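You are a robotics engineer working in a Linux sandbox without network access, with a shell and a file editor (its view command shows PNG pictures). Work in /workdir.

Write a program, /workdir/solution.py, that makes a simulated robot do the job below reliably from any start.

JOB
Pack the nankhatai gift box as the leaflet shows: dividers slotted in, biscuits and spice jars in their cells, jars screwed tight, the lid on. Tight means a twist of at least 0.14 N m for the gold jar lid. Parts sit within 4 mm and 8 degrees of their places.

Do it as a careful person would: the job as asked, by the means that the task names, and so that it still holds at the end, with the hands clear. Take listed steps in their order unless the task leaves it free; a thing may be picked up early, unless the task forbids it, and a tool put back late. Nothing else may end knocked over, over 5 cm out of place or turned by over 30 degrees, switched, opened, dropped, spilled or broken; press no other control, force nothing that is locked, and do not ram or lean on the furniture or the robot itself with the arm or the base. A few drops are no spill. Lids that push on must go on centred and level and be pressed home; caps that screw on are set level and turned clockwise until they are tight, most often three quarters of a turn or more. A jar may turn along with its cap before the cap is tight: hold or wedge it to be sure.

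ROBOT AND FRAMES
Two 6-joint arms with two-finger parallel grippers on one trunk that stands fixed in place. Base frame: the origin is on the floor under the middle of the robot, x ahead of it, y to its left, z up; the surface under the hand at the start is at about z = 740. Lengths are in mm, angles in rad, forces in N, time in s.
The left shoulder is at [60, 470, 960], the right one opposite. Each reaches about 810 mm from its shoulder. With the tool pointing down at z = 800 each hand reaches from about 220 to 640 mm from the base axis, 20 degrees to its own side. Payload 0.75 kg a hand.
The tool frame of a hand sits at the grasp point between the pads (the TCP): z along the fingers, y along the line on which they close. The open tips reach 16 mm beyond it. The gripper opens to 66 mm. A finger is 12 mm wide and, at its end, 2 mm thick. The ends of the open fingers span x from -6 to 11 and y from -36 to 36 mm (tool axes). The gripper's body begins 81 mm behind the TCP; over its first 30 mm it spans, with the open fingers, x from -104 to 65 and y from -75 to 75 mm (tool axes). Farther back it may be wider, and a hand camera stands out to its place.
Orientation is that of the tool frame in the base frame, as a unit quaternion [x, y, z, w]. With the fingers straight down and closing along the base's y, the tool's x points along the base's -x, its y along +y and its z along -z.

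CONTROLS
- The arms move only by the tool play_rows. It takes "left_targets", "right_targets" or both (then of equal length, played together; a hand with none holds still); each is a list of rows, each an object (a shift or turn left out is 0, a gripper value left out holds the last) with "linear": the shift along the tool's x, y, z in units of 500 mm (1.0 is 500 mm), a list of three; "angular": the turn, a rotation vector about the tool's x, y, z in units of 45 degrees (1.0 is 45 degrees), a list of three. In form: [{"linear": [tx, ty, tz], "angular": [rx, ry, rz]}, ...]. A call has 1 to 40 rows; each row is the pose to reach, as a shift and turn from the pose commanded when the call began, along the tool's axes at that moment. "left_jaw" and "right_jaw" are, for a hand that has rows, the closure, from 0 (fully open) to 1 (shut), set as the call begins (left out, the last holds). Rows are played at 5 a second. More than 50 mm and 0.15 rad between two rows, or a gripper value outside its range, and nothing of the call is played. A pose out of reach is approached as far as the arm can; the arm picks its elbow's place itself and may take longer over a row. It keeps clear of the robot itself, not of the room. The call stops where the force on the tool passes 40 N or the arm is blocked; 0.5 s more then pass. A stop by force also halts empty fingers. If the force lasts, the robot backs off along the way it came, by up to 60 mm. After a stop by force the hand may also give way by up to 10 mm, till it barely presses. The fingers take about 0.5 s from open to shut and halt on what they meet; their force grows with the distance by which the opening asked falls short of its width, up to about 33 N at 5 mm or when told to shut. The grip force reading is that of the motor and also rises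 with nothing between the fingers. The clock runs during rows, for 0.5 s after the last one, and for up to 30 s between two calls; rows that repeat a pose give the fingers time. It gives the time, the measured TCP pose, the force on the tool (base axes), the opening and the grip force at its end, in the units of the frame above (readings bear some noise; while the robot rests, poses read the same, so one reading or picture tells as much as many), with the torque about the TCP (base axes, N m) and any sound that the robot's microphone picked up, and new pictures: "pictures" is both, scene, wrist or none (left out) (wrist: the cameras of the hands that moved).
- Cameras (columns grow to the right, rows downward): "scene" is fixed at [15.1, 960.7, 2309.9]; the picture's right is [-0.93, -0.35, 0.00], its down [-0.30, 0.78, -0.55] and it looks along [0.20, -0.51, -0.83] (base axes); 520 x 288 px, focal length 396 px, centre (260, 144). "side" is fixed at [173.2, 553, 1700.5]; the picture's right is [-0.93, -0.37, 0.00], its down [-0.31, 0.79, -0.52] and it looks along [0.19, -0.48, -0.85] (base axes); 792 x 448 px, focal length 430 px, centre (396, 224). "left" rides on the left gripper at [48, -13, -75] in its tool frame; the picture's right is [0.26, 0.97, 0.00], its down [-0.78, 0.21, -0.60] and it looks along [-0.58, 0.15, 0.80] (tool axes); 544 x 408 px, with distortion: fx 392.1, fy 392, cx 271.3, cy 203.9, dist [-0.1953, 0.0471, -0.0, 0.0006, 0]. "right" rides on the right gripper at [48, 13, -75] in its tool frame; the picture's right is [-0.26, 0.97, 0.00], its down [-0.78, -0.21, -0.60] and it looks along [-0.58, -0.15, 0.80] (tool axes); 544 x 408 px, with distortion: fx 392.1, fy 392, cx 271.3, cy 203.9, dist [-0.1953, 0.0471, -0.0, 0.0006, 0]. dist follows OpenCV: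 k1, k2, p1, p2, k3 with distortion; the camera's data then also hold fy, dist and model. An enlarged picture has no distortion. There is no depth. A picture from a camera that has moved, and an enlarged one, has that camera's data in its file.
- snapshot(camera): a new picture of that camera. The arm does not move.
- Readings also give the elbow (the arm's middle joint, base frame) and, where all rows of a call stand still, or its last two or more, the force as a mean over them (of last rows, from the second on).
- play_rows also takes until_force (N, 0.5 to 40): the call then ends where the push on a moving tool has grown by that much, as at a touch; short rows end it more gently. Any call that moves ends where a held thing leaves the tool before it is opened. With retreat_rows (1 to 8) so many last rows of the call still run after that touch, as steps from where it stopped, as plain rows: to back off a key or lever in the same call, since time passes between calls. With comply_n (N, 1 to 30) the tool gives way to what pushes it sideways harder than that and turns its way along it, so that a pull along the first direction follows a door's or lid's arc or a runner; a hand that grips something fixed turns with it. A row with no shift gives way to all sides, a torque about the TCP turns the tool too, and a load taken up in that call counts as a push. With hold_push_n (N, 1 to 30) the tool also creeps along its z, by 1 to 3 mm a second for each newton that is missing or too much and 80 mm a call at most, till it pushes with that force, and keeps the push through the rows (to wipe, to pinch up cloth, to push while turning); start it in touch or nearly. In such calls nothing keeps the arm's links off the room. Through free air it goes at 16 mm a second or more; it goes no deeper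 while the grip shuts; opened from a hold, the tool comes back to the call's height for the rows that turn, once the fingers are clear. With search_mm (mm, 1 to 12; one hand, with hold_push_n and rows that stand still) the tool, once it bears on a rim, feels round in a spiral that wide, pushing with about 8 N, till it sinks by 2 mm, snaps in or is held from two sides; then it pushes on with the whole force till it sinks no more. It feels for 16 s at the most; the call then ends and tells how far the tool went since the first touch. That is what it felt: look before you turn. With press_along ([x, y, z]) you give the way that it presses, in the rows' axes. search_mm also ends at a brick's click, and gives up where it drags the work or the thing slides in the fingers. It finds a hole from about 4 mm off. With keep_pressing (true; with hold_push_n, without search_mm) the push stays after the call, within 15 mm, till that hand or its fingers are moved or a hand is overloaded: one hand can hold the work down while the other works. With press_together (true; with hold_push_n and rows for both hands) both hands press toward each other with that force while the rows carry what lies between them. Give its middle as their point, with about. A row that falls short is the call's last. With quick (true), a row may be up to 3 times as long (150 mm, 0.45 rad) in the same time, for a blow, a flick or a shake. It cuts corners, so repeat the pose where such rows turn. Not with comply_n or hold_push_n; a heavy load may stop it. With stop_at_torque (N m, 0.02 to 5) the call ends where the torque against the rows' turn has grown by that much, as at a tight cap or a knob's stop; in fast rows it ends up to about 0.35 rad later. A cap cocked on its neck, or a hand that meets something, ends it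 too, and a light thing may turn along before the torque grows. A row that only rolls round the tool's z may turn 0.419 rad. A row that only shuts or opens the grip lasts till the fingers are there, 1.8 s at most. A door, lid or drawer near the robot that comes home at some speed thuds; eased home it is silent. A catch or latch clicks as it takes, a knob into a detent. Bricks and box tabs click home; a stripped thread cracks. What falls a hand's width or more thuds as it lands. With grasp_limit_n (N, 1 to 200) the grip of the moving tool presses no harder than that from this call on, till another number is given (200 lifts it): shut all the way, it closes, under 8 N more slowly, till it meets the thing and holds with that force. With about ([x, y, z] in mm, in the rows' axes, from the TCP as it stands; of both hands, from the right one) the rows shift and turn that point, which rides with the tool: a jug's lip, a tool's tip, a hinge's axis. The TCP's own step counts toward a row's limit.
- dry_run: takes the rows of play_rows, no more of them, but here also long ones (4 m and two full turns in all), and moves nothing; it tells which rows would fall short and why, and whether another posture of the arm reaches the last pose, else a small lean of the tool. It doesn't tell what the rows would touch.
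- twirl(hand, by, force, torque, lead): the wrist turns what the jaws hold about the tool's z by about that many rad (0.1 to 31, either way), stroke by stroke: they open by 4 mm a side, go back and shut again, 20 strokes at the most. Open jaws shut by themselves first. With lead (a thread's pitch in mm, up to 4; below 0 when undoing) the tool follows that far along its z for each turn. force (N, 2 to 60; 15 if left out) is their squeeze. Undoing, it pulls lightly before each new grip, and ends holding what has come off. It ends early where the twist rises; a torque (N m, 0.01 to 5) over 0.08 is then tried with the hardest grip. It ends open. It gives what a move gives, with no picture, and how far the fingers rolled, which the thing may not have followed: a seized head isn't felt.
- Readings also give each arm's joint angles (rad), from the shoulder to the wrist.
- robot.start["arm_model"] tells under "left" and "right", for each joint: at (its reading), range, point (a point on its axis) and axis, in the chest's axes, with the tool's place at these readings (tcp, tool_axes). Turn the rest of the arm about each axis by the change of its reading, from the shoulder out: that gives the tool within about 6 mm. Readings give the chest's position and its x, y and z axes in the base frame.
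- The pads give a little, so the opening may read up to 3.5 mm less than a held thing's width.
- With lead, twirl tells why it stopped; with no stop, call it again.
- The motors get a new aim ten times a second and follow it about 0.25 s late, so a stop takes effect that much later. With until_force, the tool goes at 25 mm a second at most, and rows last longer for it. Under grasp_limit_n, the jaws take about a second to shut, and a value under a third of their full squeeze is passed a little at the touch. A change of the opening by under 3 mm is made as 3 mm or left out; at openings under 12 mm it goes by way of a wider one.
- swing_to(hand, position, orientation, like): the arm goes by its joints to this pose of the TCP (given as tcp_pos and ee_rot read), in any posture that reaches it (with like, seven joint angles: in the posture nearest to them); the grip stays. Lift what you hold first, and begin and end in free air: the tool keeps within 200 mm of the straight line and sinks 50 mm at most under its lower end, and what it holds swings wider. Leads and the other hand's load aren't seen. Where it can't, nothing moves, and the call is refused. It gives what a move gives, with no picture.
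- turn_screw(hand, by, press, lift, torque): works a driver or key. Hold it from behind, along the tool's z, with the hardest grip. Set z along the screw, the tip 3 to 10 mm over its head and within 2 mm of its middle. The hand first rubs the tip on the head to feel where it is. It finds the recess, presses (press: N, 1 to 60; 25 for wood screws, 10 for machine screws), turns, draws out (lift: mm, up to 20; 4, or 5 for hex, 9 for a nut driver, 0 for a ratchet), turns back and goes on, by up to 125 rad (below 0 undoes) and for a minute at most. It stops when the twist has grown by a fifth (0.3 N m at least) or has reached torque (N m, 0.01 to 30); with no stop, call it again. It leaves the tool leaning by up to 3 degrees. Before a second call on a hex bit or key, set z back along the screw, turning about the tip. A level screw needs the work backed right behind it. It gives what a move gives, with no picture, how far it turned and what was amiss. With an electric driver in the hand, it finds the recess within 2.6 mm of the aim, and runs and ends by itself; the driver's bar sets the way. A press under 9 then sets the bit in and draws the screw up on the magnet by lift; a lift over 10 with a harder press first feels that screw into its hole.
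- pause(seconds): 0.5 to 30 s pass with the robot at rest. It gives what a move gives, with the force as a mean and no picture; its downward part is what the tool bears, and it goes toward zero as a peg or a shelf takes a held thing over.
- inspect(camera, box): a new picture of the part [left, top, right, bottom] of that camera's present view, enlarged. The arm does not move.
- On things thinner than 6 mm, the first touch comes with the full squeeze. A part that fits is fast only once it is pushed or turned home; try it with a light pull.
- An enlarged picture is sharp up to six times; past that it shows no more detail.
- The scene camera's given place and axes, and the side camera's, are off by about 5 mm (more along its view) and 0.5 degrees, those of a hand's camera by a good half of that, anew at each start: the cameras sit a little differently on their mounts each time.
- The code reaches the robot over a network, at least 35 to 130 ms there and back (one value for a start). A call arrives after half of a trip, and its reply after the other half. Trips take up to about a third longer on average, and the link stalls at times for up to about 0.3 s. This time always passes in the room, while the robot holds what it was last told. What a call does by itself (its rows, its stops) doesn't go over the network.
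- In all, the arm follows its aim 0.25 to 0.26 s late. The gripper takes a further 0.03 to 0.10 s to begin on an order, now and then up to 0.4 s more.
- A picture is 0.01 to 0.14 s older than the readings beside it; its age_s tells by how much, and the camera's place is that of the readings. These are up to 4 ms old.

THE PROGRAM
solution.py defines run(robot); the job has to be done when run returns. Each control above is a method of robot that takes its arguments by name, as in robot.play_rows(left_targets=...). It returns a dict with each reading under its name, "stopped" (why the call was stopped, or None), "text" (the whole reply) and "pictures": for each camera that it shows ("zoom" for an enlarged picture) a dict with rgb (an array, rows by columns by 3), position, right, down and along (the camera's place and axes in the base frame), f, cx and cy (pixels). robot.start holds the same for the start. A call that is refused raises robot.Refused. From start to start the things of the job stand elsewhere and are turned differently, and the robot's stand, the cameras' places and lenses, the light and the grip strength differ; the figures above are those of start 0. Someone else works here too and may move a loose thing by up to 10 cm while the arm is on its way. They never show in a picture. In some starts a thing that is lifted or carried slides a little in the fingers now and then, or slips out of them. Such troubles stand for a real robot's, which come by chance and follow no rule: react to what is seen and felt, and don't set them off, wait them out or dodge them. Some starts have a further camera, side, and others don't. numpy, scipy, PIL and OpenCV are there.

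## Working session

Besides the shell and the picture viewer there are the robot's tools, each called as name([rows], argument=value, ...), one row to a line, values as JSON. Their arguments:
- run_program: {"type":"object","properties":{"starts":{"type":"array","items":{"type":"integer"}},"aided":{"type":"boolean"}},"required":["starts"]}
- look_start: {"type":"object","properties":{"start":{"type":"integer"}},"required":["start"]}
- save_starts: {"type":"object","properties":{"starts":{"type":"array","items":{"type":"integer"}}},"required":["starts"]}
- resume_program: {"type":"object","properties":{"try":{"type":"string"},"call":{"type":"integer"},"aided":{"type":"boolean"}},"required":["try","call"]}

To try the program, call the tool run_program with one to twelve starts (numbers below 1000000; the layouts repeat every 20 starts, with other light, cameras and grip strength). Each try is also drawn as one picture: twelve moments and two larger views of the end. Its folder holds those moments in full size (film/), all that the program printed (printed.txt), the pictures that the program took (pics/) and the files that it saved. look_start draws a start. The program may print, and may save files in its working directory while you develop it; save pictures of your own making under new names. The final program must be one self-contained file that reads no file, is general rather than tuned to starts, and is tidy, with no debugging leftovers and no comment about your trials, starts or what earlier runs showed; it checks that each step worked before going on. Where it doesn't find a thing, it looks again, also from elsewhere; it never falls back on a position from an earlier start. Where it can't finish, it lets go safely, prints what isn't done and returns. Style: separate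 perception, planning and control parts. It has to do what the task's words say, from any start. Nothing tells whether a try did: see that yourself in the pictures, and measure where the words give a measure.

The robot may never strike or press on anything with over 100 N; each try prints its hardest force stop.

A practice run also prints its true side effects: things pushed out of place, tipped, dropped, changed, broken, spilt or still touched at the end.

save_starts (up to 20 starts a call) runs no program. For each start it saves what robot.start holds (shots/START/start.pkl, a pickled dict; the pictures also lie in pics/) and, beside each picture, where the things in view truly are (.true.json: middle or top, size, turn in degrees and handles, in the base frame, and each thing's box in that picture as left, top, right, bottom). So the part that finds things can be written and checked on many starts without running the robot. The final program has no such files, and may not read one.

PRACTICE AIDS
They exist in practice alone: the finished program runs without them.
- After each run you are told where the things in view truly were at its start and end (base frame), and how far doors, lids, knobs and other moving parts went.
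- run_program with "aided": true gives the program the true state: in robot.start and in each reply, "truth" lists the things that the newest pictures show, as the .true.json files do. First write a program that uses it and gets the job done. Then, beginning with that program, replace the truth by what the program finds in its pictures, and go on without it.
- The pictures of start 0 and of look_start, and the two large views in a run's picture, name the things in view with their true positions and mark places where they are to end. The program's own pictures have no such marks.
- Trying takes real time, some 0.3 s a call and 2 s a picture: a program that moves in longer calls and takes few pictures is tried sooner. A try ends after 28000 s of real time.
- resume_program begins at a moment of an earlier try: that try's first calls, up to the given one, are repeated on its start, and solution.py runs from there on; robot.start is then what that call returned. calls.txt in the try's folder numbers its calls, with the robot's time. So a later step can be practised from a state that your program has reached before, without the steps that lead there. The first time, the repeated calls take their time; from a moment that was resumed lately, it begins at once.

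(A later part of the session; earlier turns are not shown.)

```bash
cd /workdir; cat src/c_parts.py src/d_find.py
```

```text
# =============================================================================
# Perception: the shapes of the parts (each part's origin is the middle of its foot)
# =============================================================================

TABLE = 740.0
BOX_FOOT = np.array([106.0, 98.5])      # half sizes; x is the box's long way
BOX_OUTER = np.array([100.5, 93.0])
BOX_INNER = np.array([92.5, 85.0])
BOX_FLOOR, BOX_RIM = 6.3, 27.0
GROOVE_AT = np.array([31.25, 28.75])
GROOVE_HALF = 1.65

GOLD, WOOD, WHITE, RED = np.array([[0.13, 0.69, 0], [0.24, 0.37, 0], [0, 0.09, 0], [1.3, -0.1, 0]])
DARKER = np.array([0, 0, -0.35])


def walls():
    """For each side of a rectangle: its axis, its outward normal and its direction."""
    return [(axis, sign * np.eye(3)[axis], np.eye(3)[1 - axis]) for axis in (0, 1) for sign in (1, -1)]


def box_outline(eye):
    out = Outline()
    for axis, normal, along in walls():
        inner, outer, foot, groove = BOX_INNER[axis], BOX_OUTER[axis], BOX_FOOT[axis], GROOVE_AT[1 - axis]
        side = eye @ normal

        def edge(offset, height, a, b, across, step):
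            base = offset * normal + height * EZ
            out.line(base + a * along, base + b * along, across, step)

        end = BOX_INNER[1 - axis] - 3
        for a, b in ((-end, -groove - 5), (5 - groove, groove - 5), (groove + 5, end)):
            edge(inner, BOX_FLOOR if side < inner else BOX_RIM, a, b, -normal, WHITE - GOLD)
            if side < inner - 25:
                edge(inner, BOX_RIM, a, b, -normal - EZ, DARKER)
        end = BOX_OUTER[1 - axis] - 2
        covered = (outer - side) * (BOX_RIM - BOX_FLOOR) / max(eye[2] - BOX_RIM, 1.0)
        if side > outer:
            edge(outer, BOX_FLOOR, -end, end, normal, RED - GOLD)
        elif covered < foot - outer - 2:
            edge(outer, BOX_RIM, -end, end, normal, RED - GOLD)
        elif covered > foot - outer + 1:
            edge(outer, BOX_RIM, -end, end, normal, WOOD - GOLD)
        if side > outer + 25:
            edge(outer, BOX_RIM, -end, end, normal - EZ, DARKER)
        if side < inner - 25:
            for at, lip in itertools.product((-groove, groove), (-1, 1)):
                base = inner * normal + (at + lip * GROOVE_HALF) * along
                out.line(base + (BOX_FLOOR + 2) * EZ, base + (BOX_RIM - 4) * EZ, -lip * along, DARKER, 2.5)
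    return out


DIVIDER_HALF, DIVIDER_TOP = 1.25, 21.0


def divider_outline(eye, length, notch_at, notches_up):
    out = Outline()
    side, end = np.sign(eye[1]) * EY, length / 2
    near, far, top = side * DIVIDER_HALF, -side * DIVIDER_HALF, DIVIDER_TOP * EZ
    for a, b in ((4 - end, -notch_at - 4), (4 - notch_at, notch_at - 4), (notch_at + 4, end - 4)):
        out.line(a * EX + far + top, b * EX + far + top, EZ - side, ANY)
        out.line(a * EX + near + top, b * EX + near + top, side - EZ, DARKER)
        out.line(a * EX + near, b * EX + near, side - EZ, ANY)
    for sign in (-1, 1):
        base = sign * end * EX + (far if sign * eye[0] > end else near)
        out.line(base + 4 * EZ, base + 17 * EZ, sign * EX, ANY, 1.5)
        if eye[2] < 200:
            out.line(sign * end * EX + top + near / 2, sign * end * EX + top + far / 2, sign * EX, ANY, 0.4)
        for lip in (-1, 1):
            base = (sign * notch_at + lip * GROOVE_HALF) * EX + near + (12 if notches_up else 4) * EZ
            out.line(base, base + 5 * EZ, -lip * EX, ANY, 1.5)
    return out


JAR_HALF, JAR_SHOULDER, JAR_TOP, JAR_DISC = 23.0, 30.0, 44.0, 14.5
FILL_HALF, FILL_FOOT, FILL_TOP, FILL_ROUNDING = 20.5, 3.0, 28.0, 2.5


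def filling_outline(eye, neck_radius, neck_heights):
    """The spice that fills a jar's body, where the neck doesn't hide it."""
    out = Outline()
    half, low, high = FILL_HALF - FILL_ROUNDING, FILL_FOOT + FILL_ROUNDING, FILL_TOP - FILL_ROUNDING
    for normal in RADIAL[::12]:
        along = np.cross(EZ, normal)
        edge = half * normal + np.outer(np.arange(-15, 16, 3), along)
        top = edge + high * EZ
        passing = [norm((top + FILL_ROUNDING * normal + (eye - top) * (z - high) / (eye[2] - high))[:, :2])
                   for z in neck_heights]
        out.contour(eye, top[np.min(passing, 0) > neck_radius + 1], normal, EZ, FILL_ROUNDING)
        out.contour(eye, edge + low * EZ, normal, -EZ, FILL_ROUNDING)
        if norm(eye[:2]) > 0.4 * eye[2]:
            corner = half * (normal + along) + np.outer(np.linspace(low + 1, high - 1, 5), EZ)
            out.contour(eye, corner, normal, along, FILL_ROUNDING)
    return out


def jar_outline(eye):
    out = filling_outline(eye, JAR_DISC, [JAR_TOP - 2])
    out.ring(JAR_DISC, JAR_TOP, ANY)
    return out


CAP_RADIUS, CAP_FACE, CAP_TOP = 21.0, 20.1, 12.0
CAP_SET_ON, CAP_TIGHT = 37.7, 35.5      # the height of the cap's foot on its jar


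def cap_outline(eye):
    out = Outline()
    near = RADIAL @ eye > CAP_RADIUS + 0.2 * eye[2]
    out.ring(CAP_FACE, CAP_TOP, ANY, ~near)
    out.ring(CAP_FACE, CAP_TOP, DARKER, near)
    out.ring(CAP_RADIUS, 0.3, ANY, near)
    return out


def capped_jar_outline(eye, height):
    out = filling_outline(eye, CAP_RADIUS, [height, height + CAP_TOP])
    out.include(cap_outline, pose(height * EZ), eye)
    return out


CASE_RADIUS, CASE_INSIDE, CASE_FOOT, CASE_RIM, BISCUIT_TOP = 24.5, 23.4, 21.2, 20.7, 33.0
DOME, DOME_MIDDLE = np.array([21.8, 21.8, 14.0]), 20.0 * EZ


def biscuit_outline(eye):
    """The biscuit's dome, the rim of its paper case beyond a dark gap, and the case's foot."""
    out = Outline()
    sight = (eye - DOME_MIDDLE) / DOME
    axis, near = unit(sight), 1 / norm(sight)
    first = unit(np.cross(axis, EX + 0.1 * EY))
    radial = RADIAL[:, :2] @ [first, np.cross(axis, first)]
    points = (near * axis + np.sqrt(1 - near ** 2) * radial) * DOME + DOME_MIDDLE
    at_rim = norm((points + (eye - points) * ((CASE_RIM - points[:, 2:]) / (eye[2] - points[:, 2:])))[:, :2])
    for keep, step in ((at_rim < CASE_INSIDE - 0.5, DARKER),
                       ((at_rim > CASE_INSIDE + 1.5) & (points[:, 2] > CASE_RIM), ANY)):
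        out.add(points[keep], unit(np.cross(axis, radial) * DOME)[keep], unit(radial / DOME)[keep], step)
    rim = (CASE_INSIDE * RADIAL + CASE_RIM * EZ - DOME_MIDDLE) / DOME
    way = unit(sight - rim)
    nearest = np.maximum(-(rim * way).sum(1), 0)[:, None]
    out.ring(CASE_INSIDE, CASE_RIM, -DARKER, norm(rim + nearest * way) > 1.04)
    out.ring(CASE_FOOT, 0, ANY, RADIAL @ eye > CASE_FOOT + 0.35 * eye[2])
    return out


LID_HALF, LID_WINDOW, LID_TOP = np.array([105.5, 98.0]), np.array([79.5, 72.0]), 55.0
KNOB_RADIUS, KNOB_TOP = 12.0, 76.0
REDDER = np.array([0.9, -0.1, 0])


def lid_outline(eye):
    out = Outline()
    for axis, normal, along in walls():
        def edge(offset, height, end, across, step):
            base = offset * normal + height * EZ
            out.line(base - end * along, base + end * along, across, step)

        outer, end = LID_HALF[axis], LID_HALF[1 - axis] - 4
        if eye @ normal > outer:
            edge(outer, 0, end, normal - EZ, -REDDER)
        else:
            edge(outer, LID_TOP, end, normal, -REDDER)
        if eye @ normal > outer + 25:
            edge(outer, LID_TOP, end, normal - EZ, DARKER)
        if eye @ normal > -LID_WINDOW[axis]:
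            edge(LID_WINDOW[axis], LID_TOP, LID_WINDOW[1 - axis] - 4, normal, REDDER)
    out.ring(KNOB_RADIUS - 2, KNOB_TOP, ANY, slice(0, None, 2))
    return out


FINGER = np.array([[16, -3, 9, 2], [-50, -29, 29, 28], [-70, -22, 22, 24]])   # z; back, front, thickness


def finger_points(gap, sign, levels=FINGER[:, 0], across=2):
    """Points on one finger, a wedge that widens from its tip, in the tool frame."""
    sections = [[np.interp(-z, -FINGER[:, 0], column) for column in FINGER.T] for z in levels]
    return np.vstack([grid(np.linspace(back, front, across), sign * (gap / 2 + np.array([0, thickness])), [z])
                      for z, back, front, thickness in sections])


@dataclass(eq=False)
class Shape:
    outline: callable
    solids: list    # (half sizes, foot, top, rounding) of the blocks that it fills
    middle: float   # the height at which its colour is seen
    turns: int      # how many ways round it looks the same

    @property
    def top(self):
        return self.solids[-1][2]

    @property
    def alike(self):
        """The turns that leave it looking the same."""
        return flat_pose(0, 0, 0, np.arange(self.turns) * 2 * np.pi / self.turns)

    def blocks(self, at):
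        return [Block(at @ pose((0, 0, (foot + top) / 2)), np.r_[half, (top - foot) / 2], rounding)
                for half, foot, top, rounding in self.solids]


def disc(radius, foot, top):
    return (radius, radius), foot, top, radius


def divider_shape(length, notch_at, notches_up):
    return Shape(lambda eye: divider_outline(eye, length, notch_at, notches_up),
                 [((length / 2, DIVIDER_HALF), 0, DIVIDER_TOP, 0)], 14, 2)


def capped_jar_shape(height):
    return Shape(lambda eye: capped_jar_outline(eye, height),
                 [JAR.solids[0], disc(CAP_RADIUS, height, height + CAP_TOP)], 35, 4)


LONG, SHORT = divider_shape(192, GROOVE_AT[0], True), divider_shape(177, GROOVE_AT[1], False)
DIVIDERS = LONG, SHORT
JAR = Shape(jar_outline, [((JAR_HALF, JAR_HALF), 0, JAR_SHOULDER, 3), disc(18, JAR_SHOULDER, JAR_TOP)], 35, 4)
CLOSED_JAR, TIGHT_JAR = capped_jar_shape(CAP_SET_ON), capped_jar_shape(CAP_TIGHT)
CAP = Shape(cap_outline, [disc(CAP_RADIUS, 0, CAP_TOP)], CAP_TOP, 24)
BISCUIT = Shape(biscuit_outline, [disc(CASE_RADIUS, 0, 24), disc(17, 24, BISCUIT_TOP)], 24, 24)
LID = Shape(lid_outline, [(LID_HALF, 0, LID_TOP, 0), disc(KNOB_RADIUS, LID_TOP, KNOB_TOP)], LID_TOP, 2)


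def box_blocks(box):
    thickness = BOX_OUTER - BOX_INNER
    blocks = [Block(box @ pose(BOX_FLOOR / 2 * EZ), np.r_[BOX_FOOT, BOX_FLOOR / 2])]
    for axis, normal, along in walls():
        half = abs(normal) * thickness[axis] / 2 + along * BOX_OUTER[1 - axis] + BOX_RIM / 2 * EZ
        blocks.append(Block(box @ pose(normal * (BOX_OUTER[axis] - thickness[axis] / 2) + BOX_RIM / 2 * EZ), half))
    return blocks


@dataclass(eq=False)
class Colour:
    tones: list     # one or more looks
    spread: tuple

    def likeness(self, values):
        return np.exp(-0.5 * np.min([(((values - look) / self.spread) ** 2).sum(-1) for look in self.tones], 0))


@dataclass(eq=False)
class Kind:
    name: str
    shape: Shape
    colour: Colour


LONG_DIVIDER = Kind("long divider", LONG, Colour([(0.13, 0.65, -0.7)], (0.15, 0.3, 0.8)))
SHORT_DIVIDER = Kind("short divider", SHORT, Colour([(0, 0.05, -0.5)], (0.12, 0.13, 0.8)))
SAFFRON = Kind("saffron jar", JAR, Colour([(0.6, 0.42, -0.62)], (0.16, 0.16, 0.5)))
PISTACHIO = Kind("pistachio jar", JAR, Colour([(-0.18, 0.56, -0.58)], (0.1, 0.2, 0.5)))
CLOVE = Kind("clove jar", JAR, Colour([(0.05, 0.04, -1.02)], (0.06, 0.09, 0.4)))
JAR_CAP = Kind("jar lid", CAP, Colour([(0.14, 0.74, -0.38), (0.06, 0.58, -0.1), (0, 0.38, 0.08)], (0.06, 0.12, 0.3)))
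COCOA = Kind("cocoa biscuit", BISCUIT, Colour([(0.27, 0.21, -1.22)], (0.07, 0.1, 0.35)))
ROSE = Kind("rose biscuit", BISCUIT, Colour([(0.31, 0.02, -0.42)], (0.07, 0.08, 0.35)))
CARDAMOM = Kind("cardamom biscuit", BISCUIT, Colour([(0.13, 0.47, -0.45)], (0.045, 0.08, 0.3)))
BOX_LID = Kind("box lid", LID, Colour([(1.1, -0.1, -1.2)], (0.5, 0.3, 0.8)))

MAT = 8.0
TABLE_TOP = Colour([(0.15, 0.31, -0.25)], (0.06, 0.07, 0.4))
MATS = Colour([(-0.31, -0.26, -0.65)], (0.13, 0.14, 0.5)), Colour([(-0.06, -0.02, -0.88)], (0.045, 0.06, 0.3))
PAPER = Colour([(0, 0.05, -0.1)], (0.06, 0.08, 0.3))


# =============================================================================
# Perception: finding things on the table
# =============================================================================

WORK_AREA = np.array([[180.0, -680.0], [820.0, 680.0]])
UPRIGHT = [8, 8, 1.5, 0.003, 0.003, 0.15]
LEANING = [8, 8, 5, 0.2, 0.2, 0.2]


class TopView:
    """An area seen from straight above at one height, put together from pictures."""

    def __init__(self, pictures, height, area=WORK_AREA, step=2.0):
        self.step = step
        xs, ys = (np.arange(low, high, step) for low, high in area.T)
        self.points = np.stack(np.broadcast_arrays(xs[:, None], ys[None], height), -1)
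        total, weights = np.zeros(self.points.shape, np.float32), np.zeros(self.points.shape[:2], np.float32)
        for picture in pictures:
            pixels = picture.project(self.points)
            steepness = unit(picture.camera[:3, 3] - self.points)[..., 2]
            weight = (picture.shows(pixels) & (steepness > 0.45)) * steepness ** 5
            total += sample(picture.tones, pixels) * weight[..., None]
            weights += weight
        self.tones, self.seen = total / np.maximum(weights, 1e-6)[..., None], (weights > 0).astype(np.float32)

    def stencil(self, radius):
        """Offsets (x, y) of the cells of a square stencil."""
        line = np.arange(-(radius // self.step), radius // self.step + 1) * self.step
        return np.stack(np.broadcast_arrays(line[:, None], line[None]), -1)

    def mean(self, values, mask, least=0.4):
        """The mean of the values under the mask, at each place; nan where too little is seen."""
        mask = mask.astype(np.float32) / mask.sum()
        total, seen = (cv2.filter2D(v, -1, mask, borderType=cv2.BORDER_CONSTANT)
                       for v in (values.astype(np.float32) * self.seen, self.seen))
        return np.where(seen > least, total / np.maximum(seen, least), np.nan)

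    def peaks(self, scores, yaws, least, apart):
        """Poses at the local maxima of the scores (one map for each yaw), the best first."""
        scores = np.nan_to_num(scores, nan=-9)
        score = scores.max(0)
        top = ndimage.maximum_filter(score, int(2 * apart / self.step) + 1)
        cells = sorted(map(tuple, np.argwhere((score >= top) & (score > least))), key=lambda cell: -score[cell])
        return [flat_pose(*self.points[cell], yaws[scores[:, cell[0], cell[1]].argmax()]) for cell in cells]

    def patches(self, mask, least):
        """The points of each patch of the mask with at least this area, the largest first."""
        labels, count = ndimage.label(ndimage.binary_opening(mask & (self.seen > 0), iterations=2))
        sizes = np.bincount(labels.ravel())[1:] * self.step ** 2
        return [self.points[labels == index + 1] for index in np.argsort(-sizes) if sizes[index] > least]


def area_around(point, radius):
    return point[:2] + np.array([[-radius], [radius]])


def disc_spots(view, colour):
    """Where a disc of this colour stands out."""
    like, away = colour.likeness(view.tones), norm(view.stencil(40))
    around = np.nan_to_num(view.mean(like, (away > 29) & (away < 39), 0.1))
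    return view.peaks([view.mean(like, away < 18) - around], [0.0], 0.25, 30)


def bar_spots(view, colour, length):
    """Where a thin bar of this colour stands out."""
    like, offsets, yaws, scores = colour.likeness(view.tones), view.stencil(110), np.arange(0, 180, 3) * DEG, []
    for yaw in yaws:
        along, across = np.moveaxis(abs(offsets @ rot_z(yaw)[:2, :2]), -1, 0)
        bar = (along < length / 2) & (across < 3)
        around = (along < length / 2 + 12) & (across < 22) & ((across > 14) | (along > length / 2))
        scores.append(view.mean(like, bar) - view.mean(like, around))
    return view.peaks(scores, yaws, 0.15, 12)


def frame_spots(view, values, outer, inner):
    """Where a rectangular frame stands out in these values."""
    offsets, yaws, scores = view.stencil(norm(outer + 30)), np.arange(0, 180, 6) * DEG, []
    for yaw in yaws:
        local = abs(offsets @ rot_z(yaw)[:2, :2])
        beyond, within = (local - outer).max(-1), (local - inner).max(-1)
        frame, inside, outside = (view.mean(values, mask) for mask in (
            (beyond < 0) & (within > 0), within < -18, (beyond > 15) & (beyond < 30)))
        scores.append(frame - np.maximum(inside, outside))
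    return view.peaks(scores, yaws, 0.05, 40)[:3]


def best_fit(pictures, outline, guesses, spread, reaches, blocks=()):
    fits = [fit_outline(pictures, outline, guess, spread, reaches, blocks) for guess in guesses]
    merits = [fit.merit / (1 + ((fit.pose - guess)[2, 3] / 25) ** 2) for fit, guess in zip(fits, guesses)]
    return fits[int(np.argmax(merits))] if fits else None


def search_box(pictures, spread, blocks=()):
    view = TopView(pictures, TABLE + BOX_RIM, step=2.5)
    guesses = [spot @ flat_pose(0, 0, -BOX_RIM, quarter) for quarter in (0, np.pi / 2)
               for spot in frame_spots(view, view.tones[..., 1], BOX_OUTER, BOX_INNER)]
    return best_fit(pictures, box_outline, guesses, spread, (16, 12, 8, 5, 3, 2), blocks)


def floor_tones(picture, box):
    """The tones of the empty box's white floor."""
    pixels = picture.project(apply(box, grid(range(-60, 61, 10), range(-55, 56, 10), [BOX_FLOOR])))
    return sample(picture.tones, pixels[None])[0][picture.shows(pixels)]


def spots_of(kind, pictures, area=WORK_AREA):
    """Rough poses of the middles of things that may be of this kind."""
    view = TopView(pictures, TABLE + 0.75 * MAT + kind.shape.middle, area)
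    if kind.shape is LID:
        return frame_spots(view, kind.colour.likeness(view.tones), LID_HALF, LID_WINDOW)
    if kind.shape in DIVIDERS:
        return bar_spots(view, kind.colour, 2 * kind.shape.solids[0][0][0])
    return disc_spots(view, kind.colour)


def clearest(pictures, point, count):
    """The pictures that show the surroundings of this point best."""
    around = point + 22 * RADIAL[::4]
    worth = [picture.shows(picture.project(around)).mean() ** 3 * unit(picture.camera[:3, 3] - point)[2]
             for picture in pictures]
    return [pictures[index] for index in np.argsort(worth)[::-1][:count] if worth[index] > 0.05]


def fit_resting(pictures, shape, spot, blocks=(), reaches=(10, 6, 3, 2)):
    """The pose of a thing whose middle is near this spot; it stands upright or leans on something."""
    foot = pose(-shape.middle * EZ)
    if shape in DIVIDERS:
        guesses = [spot @ pose(across * EY) @ foot for across in (0, -3, 3, -6, 6)]
        return best_fit(pictures, shape.outline, guesses, UPRIGHT, reaches[1:], blocks)
    yaws = {4: (0, 30, 60), 2: (0, 90)}.get(shape.turns, (0,))
    leans = [0 * EX] + ([] if shape is LID else list(0.28 * RADIAL[::8]))
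    guesses = [nudged(spot, np.r_[0, 0, 0, lean]) @ flat_pose(0, 0, -shape.middle, yaw * DEG)
               for yaw in yaws for lean in leans]
    fit = best_fit(pictures, shape.outline, guesses, LEANING, reaches, blocks)
    if tilt_of(fit.pose) < (1.5 if shape is LID else 4.5) * DEG:
        upright = flat_pose(*apply(fit.pose, shape.middle * EZ), yaw_of(fit.pose)) @ foot
        fit = fit_outline(pictures, shape.outline, upright, UPRIGHT, (4, 2), blocks)
    return fit


def block_around(points, height):
    """The smallest block on the table that holds these points."""
    centre, size, angle = cv2.minAreaRect(points[:, :2].astype(np.float32))
    return Block(flat_pose(*centre, TABLE + height / 2, angle * DEG), np.r_[np.add(size, 3), height] / 2)


def find_surroundings(pictures, box):
    """The table's edges (as half planes), and blocks for the mats and the leaflet."""
    view = TopView(pictures, TABLE + 3)
    wood = np.vstack(view.patches(TABLE_TOP.likeness(view.tones) > 0.3, 6000) + [box_blocks(box)[0].faces(300)])
    edges = ConvexHull(wood[:, :2]).equations
    beyond, free = beyond_table(edges, view.points), box_blocks(box)[0].aside(view.points) > 5
    blocks = []
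    for colour, height, overhang in ((MATS[0], MAT, 30), (MATS[1], MAT, 0), (PAPER, 300, -10)):
        patches = view.patches(free & (beyond < overhang) & (colour.likeness(view.tones) > 0.3), 1500)
        if patches:
            near = [patch for patch in patches if norm(patch.mean(0) - patches[0].mean(0)) < 250]
            blocks.append(block_around(np.vstack(near), height))
    return edges, blocks


def beyond_table(edges, points):
    return (points[..., :2] @ edges[:, :2].T + edges[:, 2]).max(-1)
```

```bash
cd /workdir; cat src/e_calib.py src/f_scene.py src/g_arm.py src/dev.py
```

```text
# =============================================================================
# Perception: where a hand truly is
# =============================================================================

class HandModel:
    """Turns a hand's readings into its true pose and that of its camera.

    The errors are: an offset in each joint, a shift and turn of the whole arm, and a
    shift and turn of the camera on its mount. They are fitted to pictures of the box.
    """
    SPREAD = np.r_[np.array([1.2, 0.8, 0.8, 3, 1.2, 2.5]) * DEG, [4] * 3, [0.4 * DEG] * 3, [3] * 3, [0.3 * DEG] * 3]

    def __init__(self, kinematics, reading, shot):
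        self.kinematics = kinematics
        self.given_mount = inverse(reading) @ camera_reading(shot)
        self.pivot = pose((420, 0, TABLE))
        self.set_errors(np.zeros(len(self.SPREAD)))

    def set_errors(self, errors):
        self.errors = errors
        values = errors * self.SPREAD
        self.offsets = values[:6]
        self.base = nudged(self.pivot, values[6:12]) @ inverse(self.pivot)
        self.mount = nudged(self.given_mount, values[12:])

    def tool(self, joints):
        return self.base @ self.kinematics.forward(joints + self.offsets)

    def joints(self, tool):
        return self.kinematics.inverse(inverse(self.base) @ tool, least_bend=0.1) - self.offsets


def camera_reading(shot):
    return pose(shot["position"], orthonormal(np.stack([shot["right"], shot["down"], shot["along"]], 1)))


class Calibration:
    """Fits both hands' errors, and the box's place, to sightings of the box while it stands still."""
    FLOOR = np.diag(np.r_[[0.25] * 3, [0.07 * DEG] * 3] ** 2)
    SURPRISE = 70.0

    def __init__(self, models, box):
        self.models = models
        self.sightings = []
        self.cost = 0.0
        self.use(np.r_[np.zeros(len(models) * len(HandModel.SPREAD)), box[:2, 3], yaw_of(box) * 100])

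    def use(self, unknowns):
        self.unknowns = unknowns
        for model, errors in zip(self.models, np.split(unknowns[:-3], len(self.models))):
            model.set_errors(errors)
        self.box = flat_pose(*unknowns[-3:-1], TABLE, unknowns[-1] / 100)

    def residuals(self, unknowns):
        self.use(unknowns)
        misfit = np.array([whitening @ difference(model.tool(joints) @ model.mount @ seen, self.box)
                           for model, joints, seen, whitening in self.sightings])
        return np.r_[(misfit / (1 + (norm(misfit)[:, None] / 8) ** 2) ** 0.25).ravel(), unknowns[:-3]]

    def add(self, model, joints, picture, fit):
        """Takes in a sighting, unless it disagrees with those before it."""
        covariance = np.linalg.inv(fit.information + np.diag([1e-3] * 3 + [10] * 3)) * 2 + self.FLOOR
        whitening = np.linalg.cholesky(np.linalg.inv(covariance)).T
        self.sightings.append((model, joints, inverse(picture.camera) @ fit.pose, whitening))
        before = self.unknowns
        result = least_squares(self.residuals, before, x_scale="jac", max_nfev=12)
        agrees = 2 * result.cost - self.cost < self.SURPRISE
        if agrees:
            self.cost = 2 * result.cost
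        else:
            self.sightings.pop()
        self.use(result.x if agrees else before)
        return agrees


# =============================================================================
# Perception: what is known of the table, and what the leaflet asks for
# =============================================================================

@dataclass(eq=False)
class Step:
    """One thing to do. The leaflet orders the stages; within one, any order will do."""
    stage: int
    name: str
    kind: Kind              # of the part to put in; None where a jar is to be screwed tight
    place: np.ndarray       # the part's pose in the box
    jar: "Step" = None      # for a jar's lid: the step that packs the jar


def leaflet():
    def packing(stage, kind, x, y, yaw=0.0):
        return Step(stage, f"{kind.name} in its place", kind, flat_pose(x, y, BOX_FLOOR, yaw))

    columns, row = (-62.5, 0.0, 62.5), 57.5
    dividers = [packing(1, LONG_DIVIDER, 0, side * GROOVE_AT[1]) for side in (1, -1)]
    dividers += [packing(2, SHORT_DIVIDER, side * GROOVE_AT[0], 0, np.pi / 2) for side in (1, -1)]
    jars = [packing(3, kind, x, 0) for kind, x in zip((SAFFRON, PISTACHIO, CLOVE), columns)]
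    caps = [Step(4, f"lid on the {jar.kind.name}", JAR_CAP, shifted(jar.place, CAP_SET_ON * EZ), jar) for jar in jars]
    twists = [Step(5, f"{cap.jar.kind.name} screwed tight", None, cap.place, cap.jar) for cap in caps]
    biscuits = [packing(6, kind, x, side * row) for side in (1, -1)
                for kind, x in zip((COCOA, ROSE, CARDAMOM)[::side], columns)]
    return dividers + jars + caps + twists + biscuits + [packing(7, BOX_LID, 0, 0)]


STEPS = leaflet()
KINDS = [BOX_LID] + list(dict.fromkeys(step.kind for step in STEPS[:-1] if step.kind))


@dataclass(eq=False)
class Thing:
    kind: Kind
    pose: np.ndarray
    packed: Step = None     # the step that it has fulfilled
    shape: Shape = None     # a jar's shape tells how far its lid has come

    def __post_init__(self):
        self.shape = self.shape or self.kind.shape

    @property
    def middle(self):
        return apply(self.pose, self.shape.middle * EZ)

    def blocks(self):
        return self.shape.blocks(self.pose)

    def covers(self, point, margin=0.0):
        return self.blocks()[0].aside(point) < margin


class Scene:
    """The box, the parts and what else stands on the table."""
    TABLE_BLOCK = Block(pose((600, 0, TABLE - 100)), np.array([600.0, 1200, 100]))
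    UNKNOWN = Block(pose((600, 0, TABLE)), np.array([600.0, 1200, 85]))

    def __init__(self):
        self.box = None
        self.things = []
        self.edges, self.fixtures = None, [self.UNKNOWN]

    def obstacles(self, *without):
        blocks = [block for thing in self.things if thing not in without for block in thing.blocks()]
        return [self.TABLE_BLOCK] + self.fixtures + blocks + ([] if self.box is None else box_blocks(self.box))

    def loose(self, kind=None):
        return [thing for thing in self.things if not thing.packed and kind in (None, thing.kind)]

    def packed(self):
        return [thing for thing in self.things if thing.packed]

    def packed_for(self, step):
        return next((thing for thing in self.things if thing.packed is step), None)

    def is_done(self, step):
        thing = self.packed_for(step.jar or step)
        wanted = (CLOSED_JAR, TIGHT_JAR) if step.kind else (TIGHT_JAR,)
        return thing is not None and (not step.jar or thing.shape in wanted)

    def to_do(self):
        return [step for step in STEPS if not self.is_done(step)]

    def missing(self, kind):
        """How many things of this kind are neither known nor used up."""
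        known = [thing for thing in self.things
                 if thing.kind is kind or kind is JAR_CAP and thing.shape in (CLOSED_JAR, TIGHT_JAR)]
        return sum(step.kind is kind for step in STEPS) - len(known)

    def in_box(self, thing):
        return inverse(self.box) @ thing.pose

    def is_inside(self, thing):
        return np.all(abs(self.in_box(thing)[:2, 3]) < BOX_OUTER)

    def place_for(self, step):
        """Where the step's part belongs, in the box's frame; a cap follows its jar."""
        jar = step.jar and self.packed_for(step.jar)
        return flat_pose(*self.in_box(jar)[:2, 3], step.place[2, 3]) if jar else step.place

    def move_box(self, seen):
        """Takes the box, with all that is in it, to where it has been seen."""
        box = flat_pose(*seen[:2, 3], TABLE, yaw_of(self.box) + wrapped(yaw_of(seen) - yaw_of(self.box), np.pi))
        for thing in self.things:
            if thing.packed or self.is_inside(thing):
                thing.pose = box @ self.in_box(thing)
        self.box = box

    def screens(self, *without):
        """What may hide an edge from a camera. Dividers are too thin to matter to anything far behind them."""
        return [block for thing in self.things if thing not in without and thing.shape is not LID
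                and thing.shape not in DIVIDERS for block in thing.blocks()]

    def screens_near(self, thing):
        near = [other for other in self.things if other is not thing and other.shape is not LID
                and other.covers(thing.middle, 120)]
        walls_too = box_blocks(self.box)[1:] if thing.shape is not LID else []
        return [block for other in near for block in other.blocks()] + walls_too

    def outline(self, eye):
        """The outline of the box with the dividers that are in it."""
        out = box_outline(eye)
        for thing in self.packed():
            if thing.shape in DIVIDERS:
                out.include(thing.shape.outline, thing.packed.place, eye)
        return out

    def is_vacant(self, point):
        tall = [block for block in self.fixtures if block.half[2] > MAT]
        return (beyond_table(self.edges, point) < 0 and all(block.aside(point) > 0 for block in tall)
                and not any(thing.covers(point, 8) for thing in self.things))

    def take_stock(self, pictures):
        """Finds the parts that are neither packed nor known already."""
        for kind in KINDS:
            if not self.missing(kind):
                continue
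            spots = [spot for spot in spots_of(kind, pictures) if self.is_vacant(spot[:3, 3])]
            fits = [fit_resting(clearest(pictures, spot[:3, 3], 4), kind.shape, spot, self.screens())
                    for spot in spots[:self.missing(kind) + (1 if kind.shape.turns > 2 else 4)]]
            if kind.shape.turns == 2:
                fits.sort(key=lambda fit: -fit.merit)
            for fit in fits:
                thing = Thing(kind, fit.pose)
                if self.missing(kind) and fit.good(0.4, 20) and self.is_vacant(thing.middle):
                    self.things.append(thing)


# =============================================================================
# Control: one arm
# =============================================================================

class Arm:
    """Moves one hand to true poses, making up for the sag and the friction of its joints."""
    ROW_TURN = 0.11
    OPEN = 66.0
    STICKINESS = 0.8
    STIFFNESS = np.array([180, 180, 180, 20, 20, 7])
    REVERSAL = np.array([0.7, 0.7, 1.5, 2, 2, 2]) / 1000

    def __init__(self, robot, side):
        self.robot, self.side = robot, side
        self.kinematics = Kinematics(robot.start, side)
        self.read(robot.start)
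        self.model = HandModel(self.kinematics, self.reading, robot.start["pictures"][side])
        self.cast = np.zeros(3, np.float32)
        self.drag = np.zeros(6)
        self.command = self.joints + self.lag(self.joints, self.drag)

    def read(self, reply):
        self.reply = reply
        self.reading = pose(reply[self.side + "_tcp_pos"],
                            Rotation.from_quat(reply[self.side + "_ee_rot"]).as_matrix())
        self.joints = self.kinematics.inverse(self.reading)
        self.gap = reply[self.side + "_finger_gap"]

    def call(self, control, **arguments):
        reply = getattr(self.robot, control)(**arguments)
        self.read(reply)
        self.other.read(reply)
        return reply

    @property
    def tool(self):
        return self.model.tool(self.joints)

    def lag(self, q, drag):
        """Command less reading for each joint; drag is +1 or -1 by the way that it last moved."""
        upper, fore = np.sin(q[1] + self.kinematics.crank), np.sin(q[1] + q[2])
        hand = 0.2 * (fore * np.cos(q[4]) + np.cos(q[1] + q[2]) * np.sin(q[4]) * np.cos(q[3]))
        sag = np.array([0, -14 * upper - 12 * fore - 29 * hand, -7 * fore + 4 * hand, 0, -13 * hand, 0])
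        friction = np.array([2.2, 8 + 9 * abs(upper) + 5 * hand, 5.4, 2.8, 3.2, 2.2])
        return (sag + drag * friction * self.STICKINESS) / 1000

    def line(self, a, b, step):
        """Joint angles along the straight way between two true poses."""
        change = difference(b, a)
        count = int(np.ceil(max(norm(change[:3]) / step, norm(change[3:]) / self.ROW_TURN, 1e-3)))
        return [self.model.joints(nudged(a, change * k / count)) for k in range(1, count + 1)]

    def sweep(self, a, b, step=35.0, angle=ROW_TURN):
        """Joint angles along the straight way between two sets of joint angles."""
        for count in itertools.count(1):
            path = [a + (b - a) * k / count for k in range(count + 1)]
            poses = [self.kinematics.forward(q) for q in path]
            changes = np.array([difference(p, q) for p, q in zip(poses[1:], poses)])
            if norm(changes[:, :3]).max() <= step and norm(changes[:, 3:]).max() <= angle:
                return path[1:]

    def play(self, commands, opening=None, hold=1, **options):
        """Sends joint commands as rows. A stop ends them and leaves the arm where it is."""
        rows = [self.command]
        for command in commands:
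            rows += self.sweep(rows[-1], command, 48.0, 0.14)
        rows = rows[1:] + rows[-1:] * hold
        while rows:
            origin, part, rows = inverse(self.kinematics.forward(self.command)), rows[:40], rows[40:]
            self.command = part[-1]
            steps = [origin @ self.kinematics.forward(q) for q in part]
            call = {self.side + "_targets": [{"linear": (step[:3, 3] / 500).tolist(),
                                              "angular": (rotvec(step) / (np.pi / 4)).tolist()} for step in steps]}
            if opening is not None:
                call[self.side + "_jaw"] = float(np.clip(1 - opening / self.OPEN, 0, 1))
            call.update({key: value for key, value in options.items() if key != "pictures" or not rows})
            if self.call("play_rows", **call)["stopped"]:
                self.command = self.joints.copy()
                break
        return self.reply

    def follow(self, path, touch=False, **options):
        """Plays a path of joint angles. With touch, a lag at its end counts as contact, not as drift."""
        before, commands = self.joints, []
        for previous, q in zip([self.joints] + path, path):
            self.drag = np.clip(self.drag + (q - previous) / self.REVERSAL, -1, 1)
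            commands.append(q + self.lag(q, self.drag))
        if not self.play(commands, **options)["stopped"] and not touch:
            self.settle(before)
        return self.reply

    def bend(self, force):
        """The offset of the joint commands with which the hand presses with this force."""
        here = self.kinematics.forward(self.joints)[:3, 3]
        slopes = np.array([self.kinematics.forward(self.joints + 1e-3 * e)[:3, 3] - here for e in np.eye(6)])
        return slopes @ force / self.STIFFNESS

    def settle(self, before):
        """Takes the arm's place in free air as the new base of the friction model."""
        sag = self.lag(self.joints, 0)
        held = np.clip((self.command - self.joints - sag) / (self.lag(self.joints, 1) - sag), -1, 1)
        self.drag = np.where(abs(self.joints - before) > 0.003, self.drag, held)
        self.command = self.joints + self.lag(self.joints, self.drag)

    def move(self, target, step=30.0, **options):
        return self.follow(self.line(self.tool, target, step), **options)

    def swing(self, target, **options):
        return self.follow(self.sweep(self.joints, self.model.joints(target)), **options)

    def grip(self, opening, force=200, rows=1, **options):
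        still = [{"linear": [0, 0, 0], "angular": [0, 0, 0]}] * rows
        return self.call("play_rows", grasp_limit_n=force, **options, **{
            self.side + "_targets": still, self.side + "_jaw": float(np.clip(1 - opening / self.OPEN, 0, 1))})

    def picture(self):
        """The hand camera's present view."""
        shot = self.reply.get("pictures", {}).get(self.side)
        if shot is None:
            shot = self.robot.snapshot(camera=self.side)["pictures"][self.side]
        picture = Picture(shot, self.tool @ self.model.mount, self.cast)
        for sign in (-1, 1):
            picture.hide(apply(self.tool, finger_corners(self.gap, sign)))
        return picture


import pickle, time
np.set_printoptions(precision=2,suppress=True,linewidth=200)
class Log:
    def __init__(s,robot):
        s._r=robot; s.start=robot.start; s.Refused=robot.Refused; s.n=0; s.f=open('log.pkl','wb'); s.keep('start',{},robot.start)
    def keep(s,n,kw,r):
        d={k:v for k,v in r.items() if k!='pictures'}
        d['pictures']={c:{a:(b if a!='rgb' else cv2.imencode('.png',b)[1].tobytes()) for a,b in p.items()} for c,p in r.get('pictures',{}).items()}
        pickle.dump((n,kw,d),s.f); s.f.flush(); s.last=r
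    def __getattr__(s,n):
        def f(**kw):
            r=getattr(s._r,n)(**kw); s.n+=1; s.keep(n,kw,r); return r
        return f
class _P(pickle.Pickler):
    def persistent_id(s,o): return 'robot' if isinstance(o,Log) else None
    def reducer_override(s,o):
        if (isinstance(o,type) or callable(o)) and getattr(o,'__name__',None) in globals() and globals()[o.__name__] is o and getattr(o,'__module__',None)==__name__: return (eval,('__import__("builtins")._G["%s"]'%o.__name__,))
        return NotImplemented
def save_state(robot,name,state):
    with open(f'ck_{name}.pkl','wb') as f: _P(f).dump((robot.n,state))
    print(f'[checkpoint {name} after call {robot.n}]')
def load_state(robot,path):
    import builtins; builtins._G=globals()
    u=type('U',(pickle.Unpickler,),{'persistent_load':lambda s,p:robot})(open(path,'rb'))
    n,state=u.load(); robot.n=n
    return state
```

```bash
cd /workdir; cat src/g_plan.py
```

```text
# =============================================================================
# Planning: grips, and what a pose of the hand costs
# =============================================================================

@dataclass
class Grip:
    """How a part is held and put in its place."""
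    tips: float         # height of the fingertips over the part's foot
    width: float        # of the part between the pads
    opening: float      # of the hand on its way to the part
    release: float      # the opening that lets it go
    force: float
    entry: float        # the height over its place at which it may first touch something
    press: float        # the push that seats it
    drop: float = 0.0   # the height over its place at which it is let go
    offsets: tuple = (0,)
    yaws: tuple = (0,)
    leans: tuple = (0,)


DIVIDER_GRIP = Grip(9, 2.5, 20, 14, 200, 21, 5, offsets=(0, -15, 15, -41, 41, -73, 73),
                    leans=np.arange(-24, 25, 4) * DEG)
JAR_GRIP = Grip(23, 46, 64, 53, 20, 21, 1.5)
GRIPS = {LONG: DIVIDER_GRIP, SHORT: DIVIDER_GRIP, JAR: JAR_GRIP, CLOSED_JAR: JAR_GRIP, TIGHT_JAR: JAR_GRIP,
         CAP: Grip(3, 42, 60, 52, 20, 6.5, 2.5),
         BISCUIT: Grip(14, 49, 62, 53, 4, 21, 0, drop=2.5),
         LID: Grip(60, 24, 45, 45, 200, 21, 18, yaws=np.arange(0, 180, 15) * DEG)}
WALL_GRIP = Grip(BOX_RIM - 12, 8, 20, 18, 25, 0, 0)
TILTS = np.arange(-36, 37, 6) * DEG
PAD, PAD_HALF = np.array([2.0, 0, 10]), 6.0     # the middle of the fingers' ends, in the tool frame

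HAND_BODY = np.vstack([block.faces(16) for block in (
    Block(pose((56, 0, -83)), np.array([9, 28, 10])), Block(pose((0, 0, -93)), np.array([28, 72, 12])),
    Block(pose((-67, 0, -119)), np.array([37, 35, 16])), Block(pose((0, 0, -170)), np.array([42, 42, 30])))])


def hand_points(opening):
    levels = (16, 12, 8, 3, -3, -10, -18, -28, -38, -50, -70)
    return np.vstack([finger_points(opening, sign, levels, 4) for sign in (-1, 1)] + [HAND_BODY])


def hold_at(tips, yaw, tilt):
    """Tool poses with the fingers' ends over these points, tilted about the line on which they close."""
    rotation = rot_z(yaw) @ rot_y(-tilt) @ TOOL_DOWN
    rise = PAD_HALF * (np.cos(tilt) + abs(np.sin(tilt)))
    return pose(tips + np.multiply.outer(rise, EZ) - rotation @ PAD, rotation)


def strain(model, tools):
    """A hand does fine work best upright and with its elbow well bent; out of reach costs infinity."""
    q = model.joints(tools)
    low, high = model.kinematics.limits.T
    cost = (tilt_of(tools) / (22 * DEG)) ** 2 + (np.maximum(1.0 - q[..., 2], 0) / 0.27) ** 2 + 0.02 * q[..., 5] ** 2
    return np.where(np.all((q > low + 0.1) & (q < high - 0.1), -1) & (q[..., 2] > 0.36), cost, np.inf)


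def clearances(tools, points, blocks):
    """The least distance of these points of the tool from each block that is near, for each pose."""
    placed = apply_each(tools, points)
    near = [block for block in blocks if block.distance(tools[:, :3, 3]).min() < norm(points).max() + 30]
    return np.stack([block.distance(placed).min(-1) for block in near] + [np.full(len(tools), 99.0)], -1)


def effort(model, tools, opening, blocks, room=5.0):
    """The strain of each pose, and more where the hand has less than this room."""
    cost = strain(model, tools)
    worth = cost < cost.min() + 12
    if blocks and worth.any():
        lack = np.maximum(room - clearances(tools[worth], hand_points(opening), blocks), 0)
        cost[worth] += ((lack / (0.5 * room)) ** 2).sum(-1)
    return np.where(worth, cost, np.inf)


# =============================================================================
# Planning: where to look from, and the way there
# =============================================================================

ROW_TURN = 0.11
SIGHT = unit(np.array([0, -0.27, 1]))   # in the camera's axes: the part of the picture that the fingers leave free


def heading(model, point):
    away = point - model.kinematics.shoulder
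    return np.arctan2(away[1], away[0])


def viewpoint(model, blocks, target, distance, out=0, aside=0, roll=0, facing=None):
    """The tool pose nearest to these wishes (in degrees) from which the camera has the target in view."""
    facing = heading(model, target) if facing is None else facing
    more_out, farther = grid(range(0, 60, 4), (1, 1.1, 1.2, 1.35, 1.5, 1.8, 2.2)).T
    rotation = rot_z(facing) @ rot_y(-(out + more_out) * DEG) @ rot_x(aside * DEG) @ rot_z(roll * DEG) @ TOOL_DOWN
    seen = apply(model.mount, np.outer(distance * farther, SIGHT))
    tools = pose(target - np.einsum("nij,nj->ni", rotation, seen), rotation)
    cost = (more_out / 15 + 4 * (farther - 1) + 1e-3 * strain(model, tools) + 2 * (model.joints(tools)[:, 2] < 0.5)
            + np.maximum(25 - clearances(tools, hand_points(66), blocks).min(-1), 0))
    return tools[cost.argmin()] if cost.min() < 20 else None


def line(model, a, b, step):
    """Joint angles along the straight way between two true poses."""
    change = difference(b, a)
    count = int(np.ceil(max(norm(change[:3]) / step, norm(change[3:]) / ROW_TURN, 1e-3)))
    return [model.joints(nudged(a, change * k / count)) for k in range(1, count + 1)]


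def sweep(kinematics, a, b, step=35.0, angle=ROW_TURN):
    """Joint angles along the straight way between two sets of joint angles."""
    change = np.diff(kinematics.forward(np.linspace(a, b, 21)), axis=0)
    shift, turned = norm(change[:, :3, 3]).max(), norm(change[:, :3, :3].reshape(-1, 9)).max() / np.sqrt(2)
    return list(np.linspace(a, b, 1 + int(np.ceil(20 * max(shift / step, turned / angle, 1e-3))))[1:])


def route(model, start, target, points, blocks):
    """Joint angles of a way up, across and down on which these points of the tool keep clear."""
    far = norm(target[:2, 3] - start[:2, 3]) > 120
    ways = []
    for floor in np.arange(72 if far else 0, 260, 18) + TABLE:
        up, over = (shifted(tool, max(0, floor - apply(tool, points)[:, 2].min()) * EZ) for tool in (start, target))
        across = sweep(model.kinematics, model.joints(up), model.joints(over))
        room = clearances(model.tool(np.array([model.joints(up)] + across)), points, blocks).min()
        ways.append((min(room, 12) - 0.01 * floor, up, over, across))
        if room > 12:
            break
    _, up, over, across = max(ways, key=lambda way: way[0])
    rise = line(model, start, up, 25) + [model.joints(up)] if up[2, 3] > start[2, 3] + 1 else []
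    fall = [model.joints(over)] + line(model, over, target, 15) if over[2, 3] > target[2, 3] + 1 else []
    return rise + across + fall


# =============================================================================
# Planning: how to take a part and how to put it in
# =============================================================================

@dataclass
class Option:
    """The ways in which one hand can take a part: as it will hold it, as it takes it, and what that costs."""
    model: HandModel
    holds: np.ndarray
    grasps: np.ndarray
    costs: np.ndarray


def take_option(model, thing, blocks):
    """A divider at the edge of reach may be taken by a hand that leans; it straightens as it comes free."""
    grip = GRIPS[thing.shape]
    offset, yaw, tilt = grid(grip.offsets, grip.yaws, TILTS).T
    holds = hold_at(np.outer(offset, EX) + grip.tips * EZ, yaw, tilt)
    leans, pivot = np.array(grip.leans, float), pose((grip.tips + PAD_HALF) * EZ)
    changes = (pivot @ pose(rotation=rot_x(leans)) @ inverse(pivot))[:, None] @ thing.shape.alike
    grasps = changes.reshape(-1, 4, 4) @ holds[:, None]
    costs = (effort(model, thing.pose @ grasps, grip.opening, blocks) + (offset[:, None] / 70) ** 2
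             + np.repeat(abs(leans) / (5 * DEG), thing.shape.turns))
    keep = np.isfinite(costs.min(1))
    return Option(model, holds[keep], grasps[np.arange(len(holds)), costs.argmin(1)][keep], costs.min(1)[keep])


def choose_thing(models, scene, step):
    """The loose part for this step: one that lies amiss in the box, else the easiest to take."""
    def cost(thing):
        options = [take_option(model, thing, scene.obstacles(thing)) for model in models]
        amiss = norm((scene.in_box(thing) - step.place)[:2, 3]) / 100 - 100 if scene.is_inside(thing) else 0
        return min(option.costs.min(initial=np.inf) for option in options) + amiss
    return min(scene.loose(step.kind), key=cost, default=None)


def placing_effort(model, scene, thing, step, holds):
    grip = GRIPS[thing.shape]
    tools = scene.box @ shifted(scene.place_for(step), grip.drop * EZ) @ thing.shape.alike @ holds[:, None]
    return effort(model, tools, grip.release, scene.obstacles(thing), room=3.5)


def plan_grasp(model, scene, thing, step):
    """The cost of the best way for this hand to pack the thing, and the tool's pose on the thing."""
    option = take_option(model, thing, scene.obstacles(thing))
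    if not len(option.costs):
        return np.inf, None
    costs = option.costs + placing_effort(model, scene, thing, step, option.holds).min(1)
    return costs.min(), option.grasps[costs.argmin()]


def plan_place(model, scene, thing, step, hold):
    """The cost of the best way to put in the thing as it is held, and its pose in the box then."""
    costs = placing_effort(model, scene, thing, step, hold[None])[0]
    return costs.min(), scene.place_for(step) @ thing.shape.alike[costs.argmin()]


def twist_costs(model, boxes, step):
    return 2 * strain(model, pose((boxes @ step.place)[..., :3, 3] + PAD[2] * EZ, TOOL_DOWN))


# =============================================================================
# Planning: where to slide the box so that the hands reach into it
# =============================================================================

class BoxMap:
    """The places (x, y, yaw) to which the box can be slid, and the shortest way to each that keeps clear."""
    AXES = np.arange(270, 700, 10), np.arange(-250, 251, 5), np.arange(-180, 180, 10) * DEG
    STRIDE = np.array([10, 5, 17])

    def __init__(self, scene):
        self.start = np.r_[scene.box[:2, 3], yaw_of(scene.box)]
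        cells = grid(*self.AXES)
        overhang = beyond_table(scene.edges, cells) + 100
        room = self.room(scene, cells)
        first = (norm(cells[:, :2] - self.start[:2]) + 100 * abs(wrapped(cells[:, 2] - self.start[2]))).argmin()
        usable = (room > min(5, room[first] - 2)) & (overhang < max(30, overhang[first] + 1))
        self.cells, room, overhang = cells[usable], room[usable], overhang[usable]
        number = np.where(usable, np.cumsum(usable) - 1, -1)
        nodes = np.pad(number.reshape([len(axis) for axis in self.AXES]), [(1, 1), (1, 1), (0, 0)], constant_values=-1)
        links = []
        for move in grid(*[(-1, 0, 1)] * 3):
            other = np.roll(nodes, move.astype(int), (0, 1, 2))
            a, b = (side[(nodes >= 0) & (other >= 0)] for side in (nodes, other))
            links.append([norm(move * self.STRIDE) * (1 + np.maximum(14 - room[b], 0) / 4), a, b])
        length, a, b = np.concatenate(links, 1)
        graph = sparse.csr_matrix((length, (a.astype(int), b.astype(int))), (len(room), len(room)))
        length, self.previous = sparse.csgraph.dijkstra(graph, indices=number[first], return_predecessors=True)
        self.goals = np.flatnonzero(np.isfinite(length) & (room > 9) & (self.cells[:, 0] < 560)
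                                    & ((room < 16) | (self.cells[:, 1] % 20 == 0)))
        self.places = flat_pose(*self.cells[self.goals, :2].T, TABLE, self.cells[self.goals, 2])
        self.drawback = ((np.maximum(overhang, 0) / 50) ** 2 + length / 800)[self.goals]

    @staticmethod
    def room(scene, cells):
        """The distance of the box's foot from everything else, at each of these places."""
        corner, step = np.array([100.0, -420.0]), 2.0
        spots = np.stack(np.broadcast_arrays(*np.ogrid[100:860:step, -420:420:step], TABLE), -1)
        blocks = scene.fixtures + [thing.blocks()[0] for thing in scene.loose() if not scene.is_inside(thing)]
        free = np.min([block.aside(spots) for block in blocks] + [np.full(spots.shape[:2], 99.0)], 0)
        foot = box_blocks(np.eye(4))[0].faces(15)
        foot = foot[(foot[:, 2] < 1) & np.any(abs(foot[:, :2]) > BOX_FOOT - 1, 1)]
        room, rotations = np.inf, rot_z(cells[:, 2])[:, :2]
        for point in foot:
            x, y = np.rint((cells[:, :2] + rotations @ point - corner) / step).astype(int).T
            room = np.minimum(room, free[x, y])
        return room

    def path(self, goal):
        """Poses of the box on its way to one of the places."""
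        nodes = [self.goals[goal]]
        while self.previous[nodes[-1]] >= 0:
            nodes.append(self.previous[nodes[-1]])
        way = np.vstack([self.start, self.cells[nodes[-2::-1] or nodes]])
        way[:, 2] = np.unwrap(way[:, 2])
        for _ in range(2):
            way[1:-1] = (way[:-2] + 2 * way[1:-1] + way[2:]) / 4
        return flat_pose(way[:, 0], way[:, 1], TABLE, way[:, 2])


def step_costs(models, scene, step, boxes, options=None):
    """What a step would cost with the box at each of these places."""
    if step.kind is None:
        return np.min([twist_costs(model, boxes, step) for model in models], 0)
    if options is None:
        options = [take_option(model, thing, []) for model in models for thing in scene.loose(step.kind)]
    least = min((option.costs.min(initial=np.inf) for option in options), default=np.inf)
    places = step.place @ step.kind.shape.alike[::1 + step.kind.shape.turns // 12]
    best, tried = np.full(len(boxes), np.inf), set()
    for option in sorted(options, key=lambda option: option.costs.min(initial=np.inf)):
        for hold, cost in zip(option.holds, option.costs):
            key = (option.model, hold.tobytes())
            if cost < least + 2.5 and key not in tried:
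                tried.add(key)
                best = np.minimum(best, cost - least + strain(option.model, boxes[:, None] @ (places @ hold)).min(1))
    return best


def easiest_step(models, scene):
    """Of the steps that the leaflet allows now, the one that suits the box's place best."""
    steps = [step for step in scene.to_do() if step.stage == scene.to_do()[0].stage]
    return min(steps, key=lambda step: step_costs(models, scene, step, scene.box[None])[0])


def wall_holds():
    holds = []
    for axis, normal, along in walls():
        offset, yaw, tilt = grid(range(-72, 73, 12), np.array([0.5, -0.5] if axis == 0 else [0, 1]) * np.pi,
                                 np.array([-20, 0, 20]) * DEG).T
        middle = normal * (BOX_OUTER[axis] + BOX_INNER[axis]) / 2 + WALL_GRIP.tips * EZ
        holds.append(hold_at(middle + np.outer(offset, along), yaw, tilt))
    return np.concatenate(holds)


@dataclass
class Slide:
    model: HandModel
    hold: np.ndarray    # the tool's pose on the box's wall
    path: np.ndarray    # the box's poses


def plan_slide(models, free_models, scene, step, options=None):
    """A slide of the box that eases this step and the next ones by enough to be worth it, or None."""
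    if step_costs(models, scene, step, scene.box[None], options)[0] < 0.8:
        return None
    box_map = BoxMap(scene)
    boxes = np.concatenate([box_map.places, scene.box[None]])
    costs = np.minimum(step_costs(models, scene, step, boxes, options), 30 + norm(boxes[:, :2, 3]) / 50)
    for count, later in enumerate([other for other in scene.to_do() if other is not step][:6], 1):
        costs += 0.8 ** count * np.minimum(step_costs(models, scene, later, boxes), 2.5)
    gain = costs[-1] - costs[:-1] - box_map.drawback - 0.8
    yaws = box_map.cells[box_map.goals, 2]
    goals = [goal for yaw in np.unique(yaws) for goal in np.argsort(-gain * (yaws == yaw))[:4]
             if gain[goal] > 0 and yaws[goal] == yaw]
    holds, slides = wall_holds(), []
    for model in free_models if goals else ():
        first = effort(model, scene.box @ holds, WALL_GRIP.opening, scene.obstacles(), room=4.0)
        best = np.argsort(first)[:60]
        for goal in goals:
            path = box_map.path(goal)
            tools = path @ holds[best, None]
            jumps = abs(np.diff(model.joints(tools)[..., 5], axis=1)).max(1) > 1
            worth = gain[goal] - 0.25 * (first[best] + strain(model, tools).max(1)) - 99 * jumps
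            slides += [(worth[k], Slide(model, holds[best[k]], path)) for k in np.argsort(-worth)[:3] if worth[k] > 0]
    outside = scene.fixtures + [block for thing in scene.loose() if not scene.is_inside(thing)
                                for block in thing.blocks()]
    for _, slide in sorted(slides, key=lambda slide: -slide[0]):
        if clearances(slide.path @ slide.hold, hand_points(WALL_GRIP.opening), outside).min() > 4:
            return slide
    return None
```

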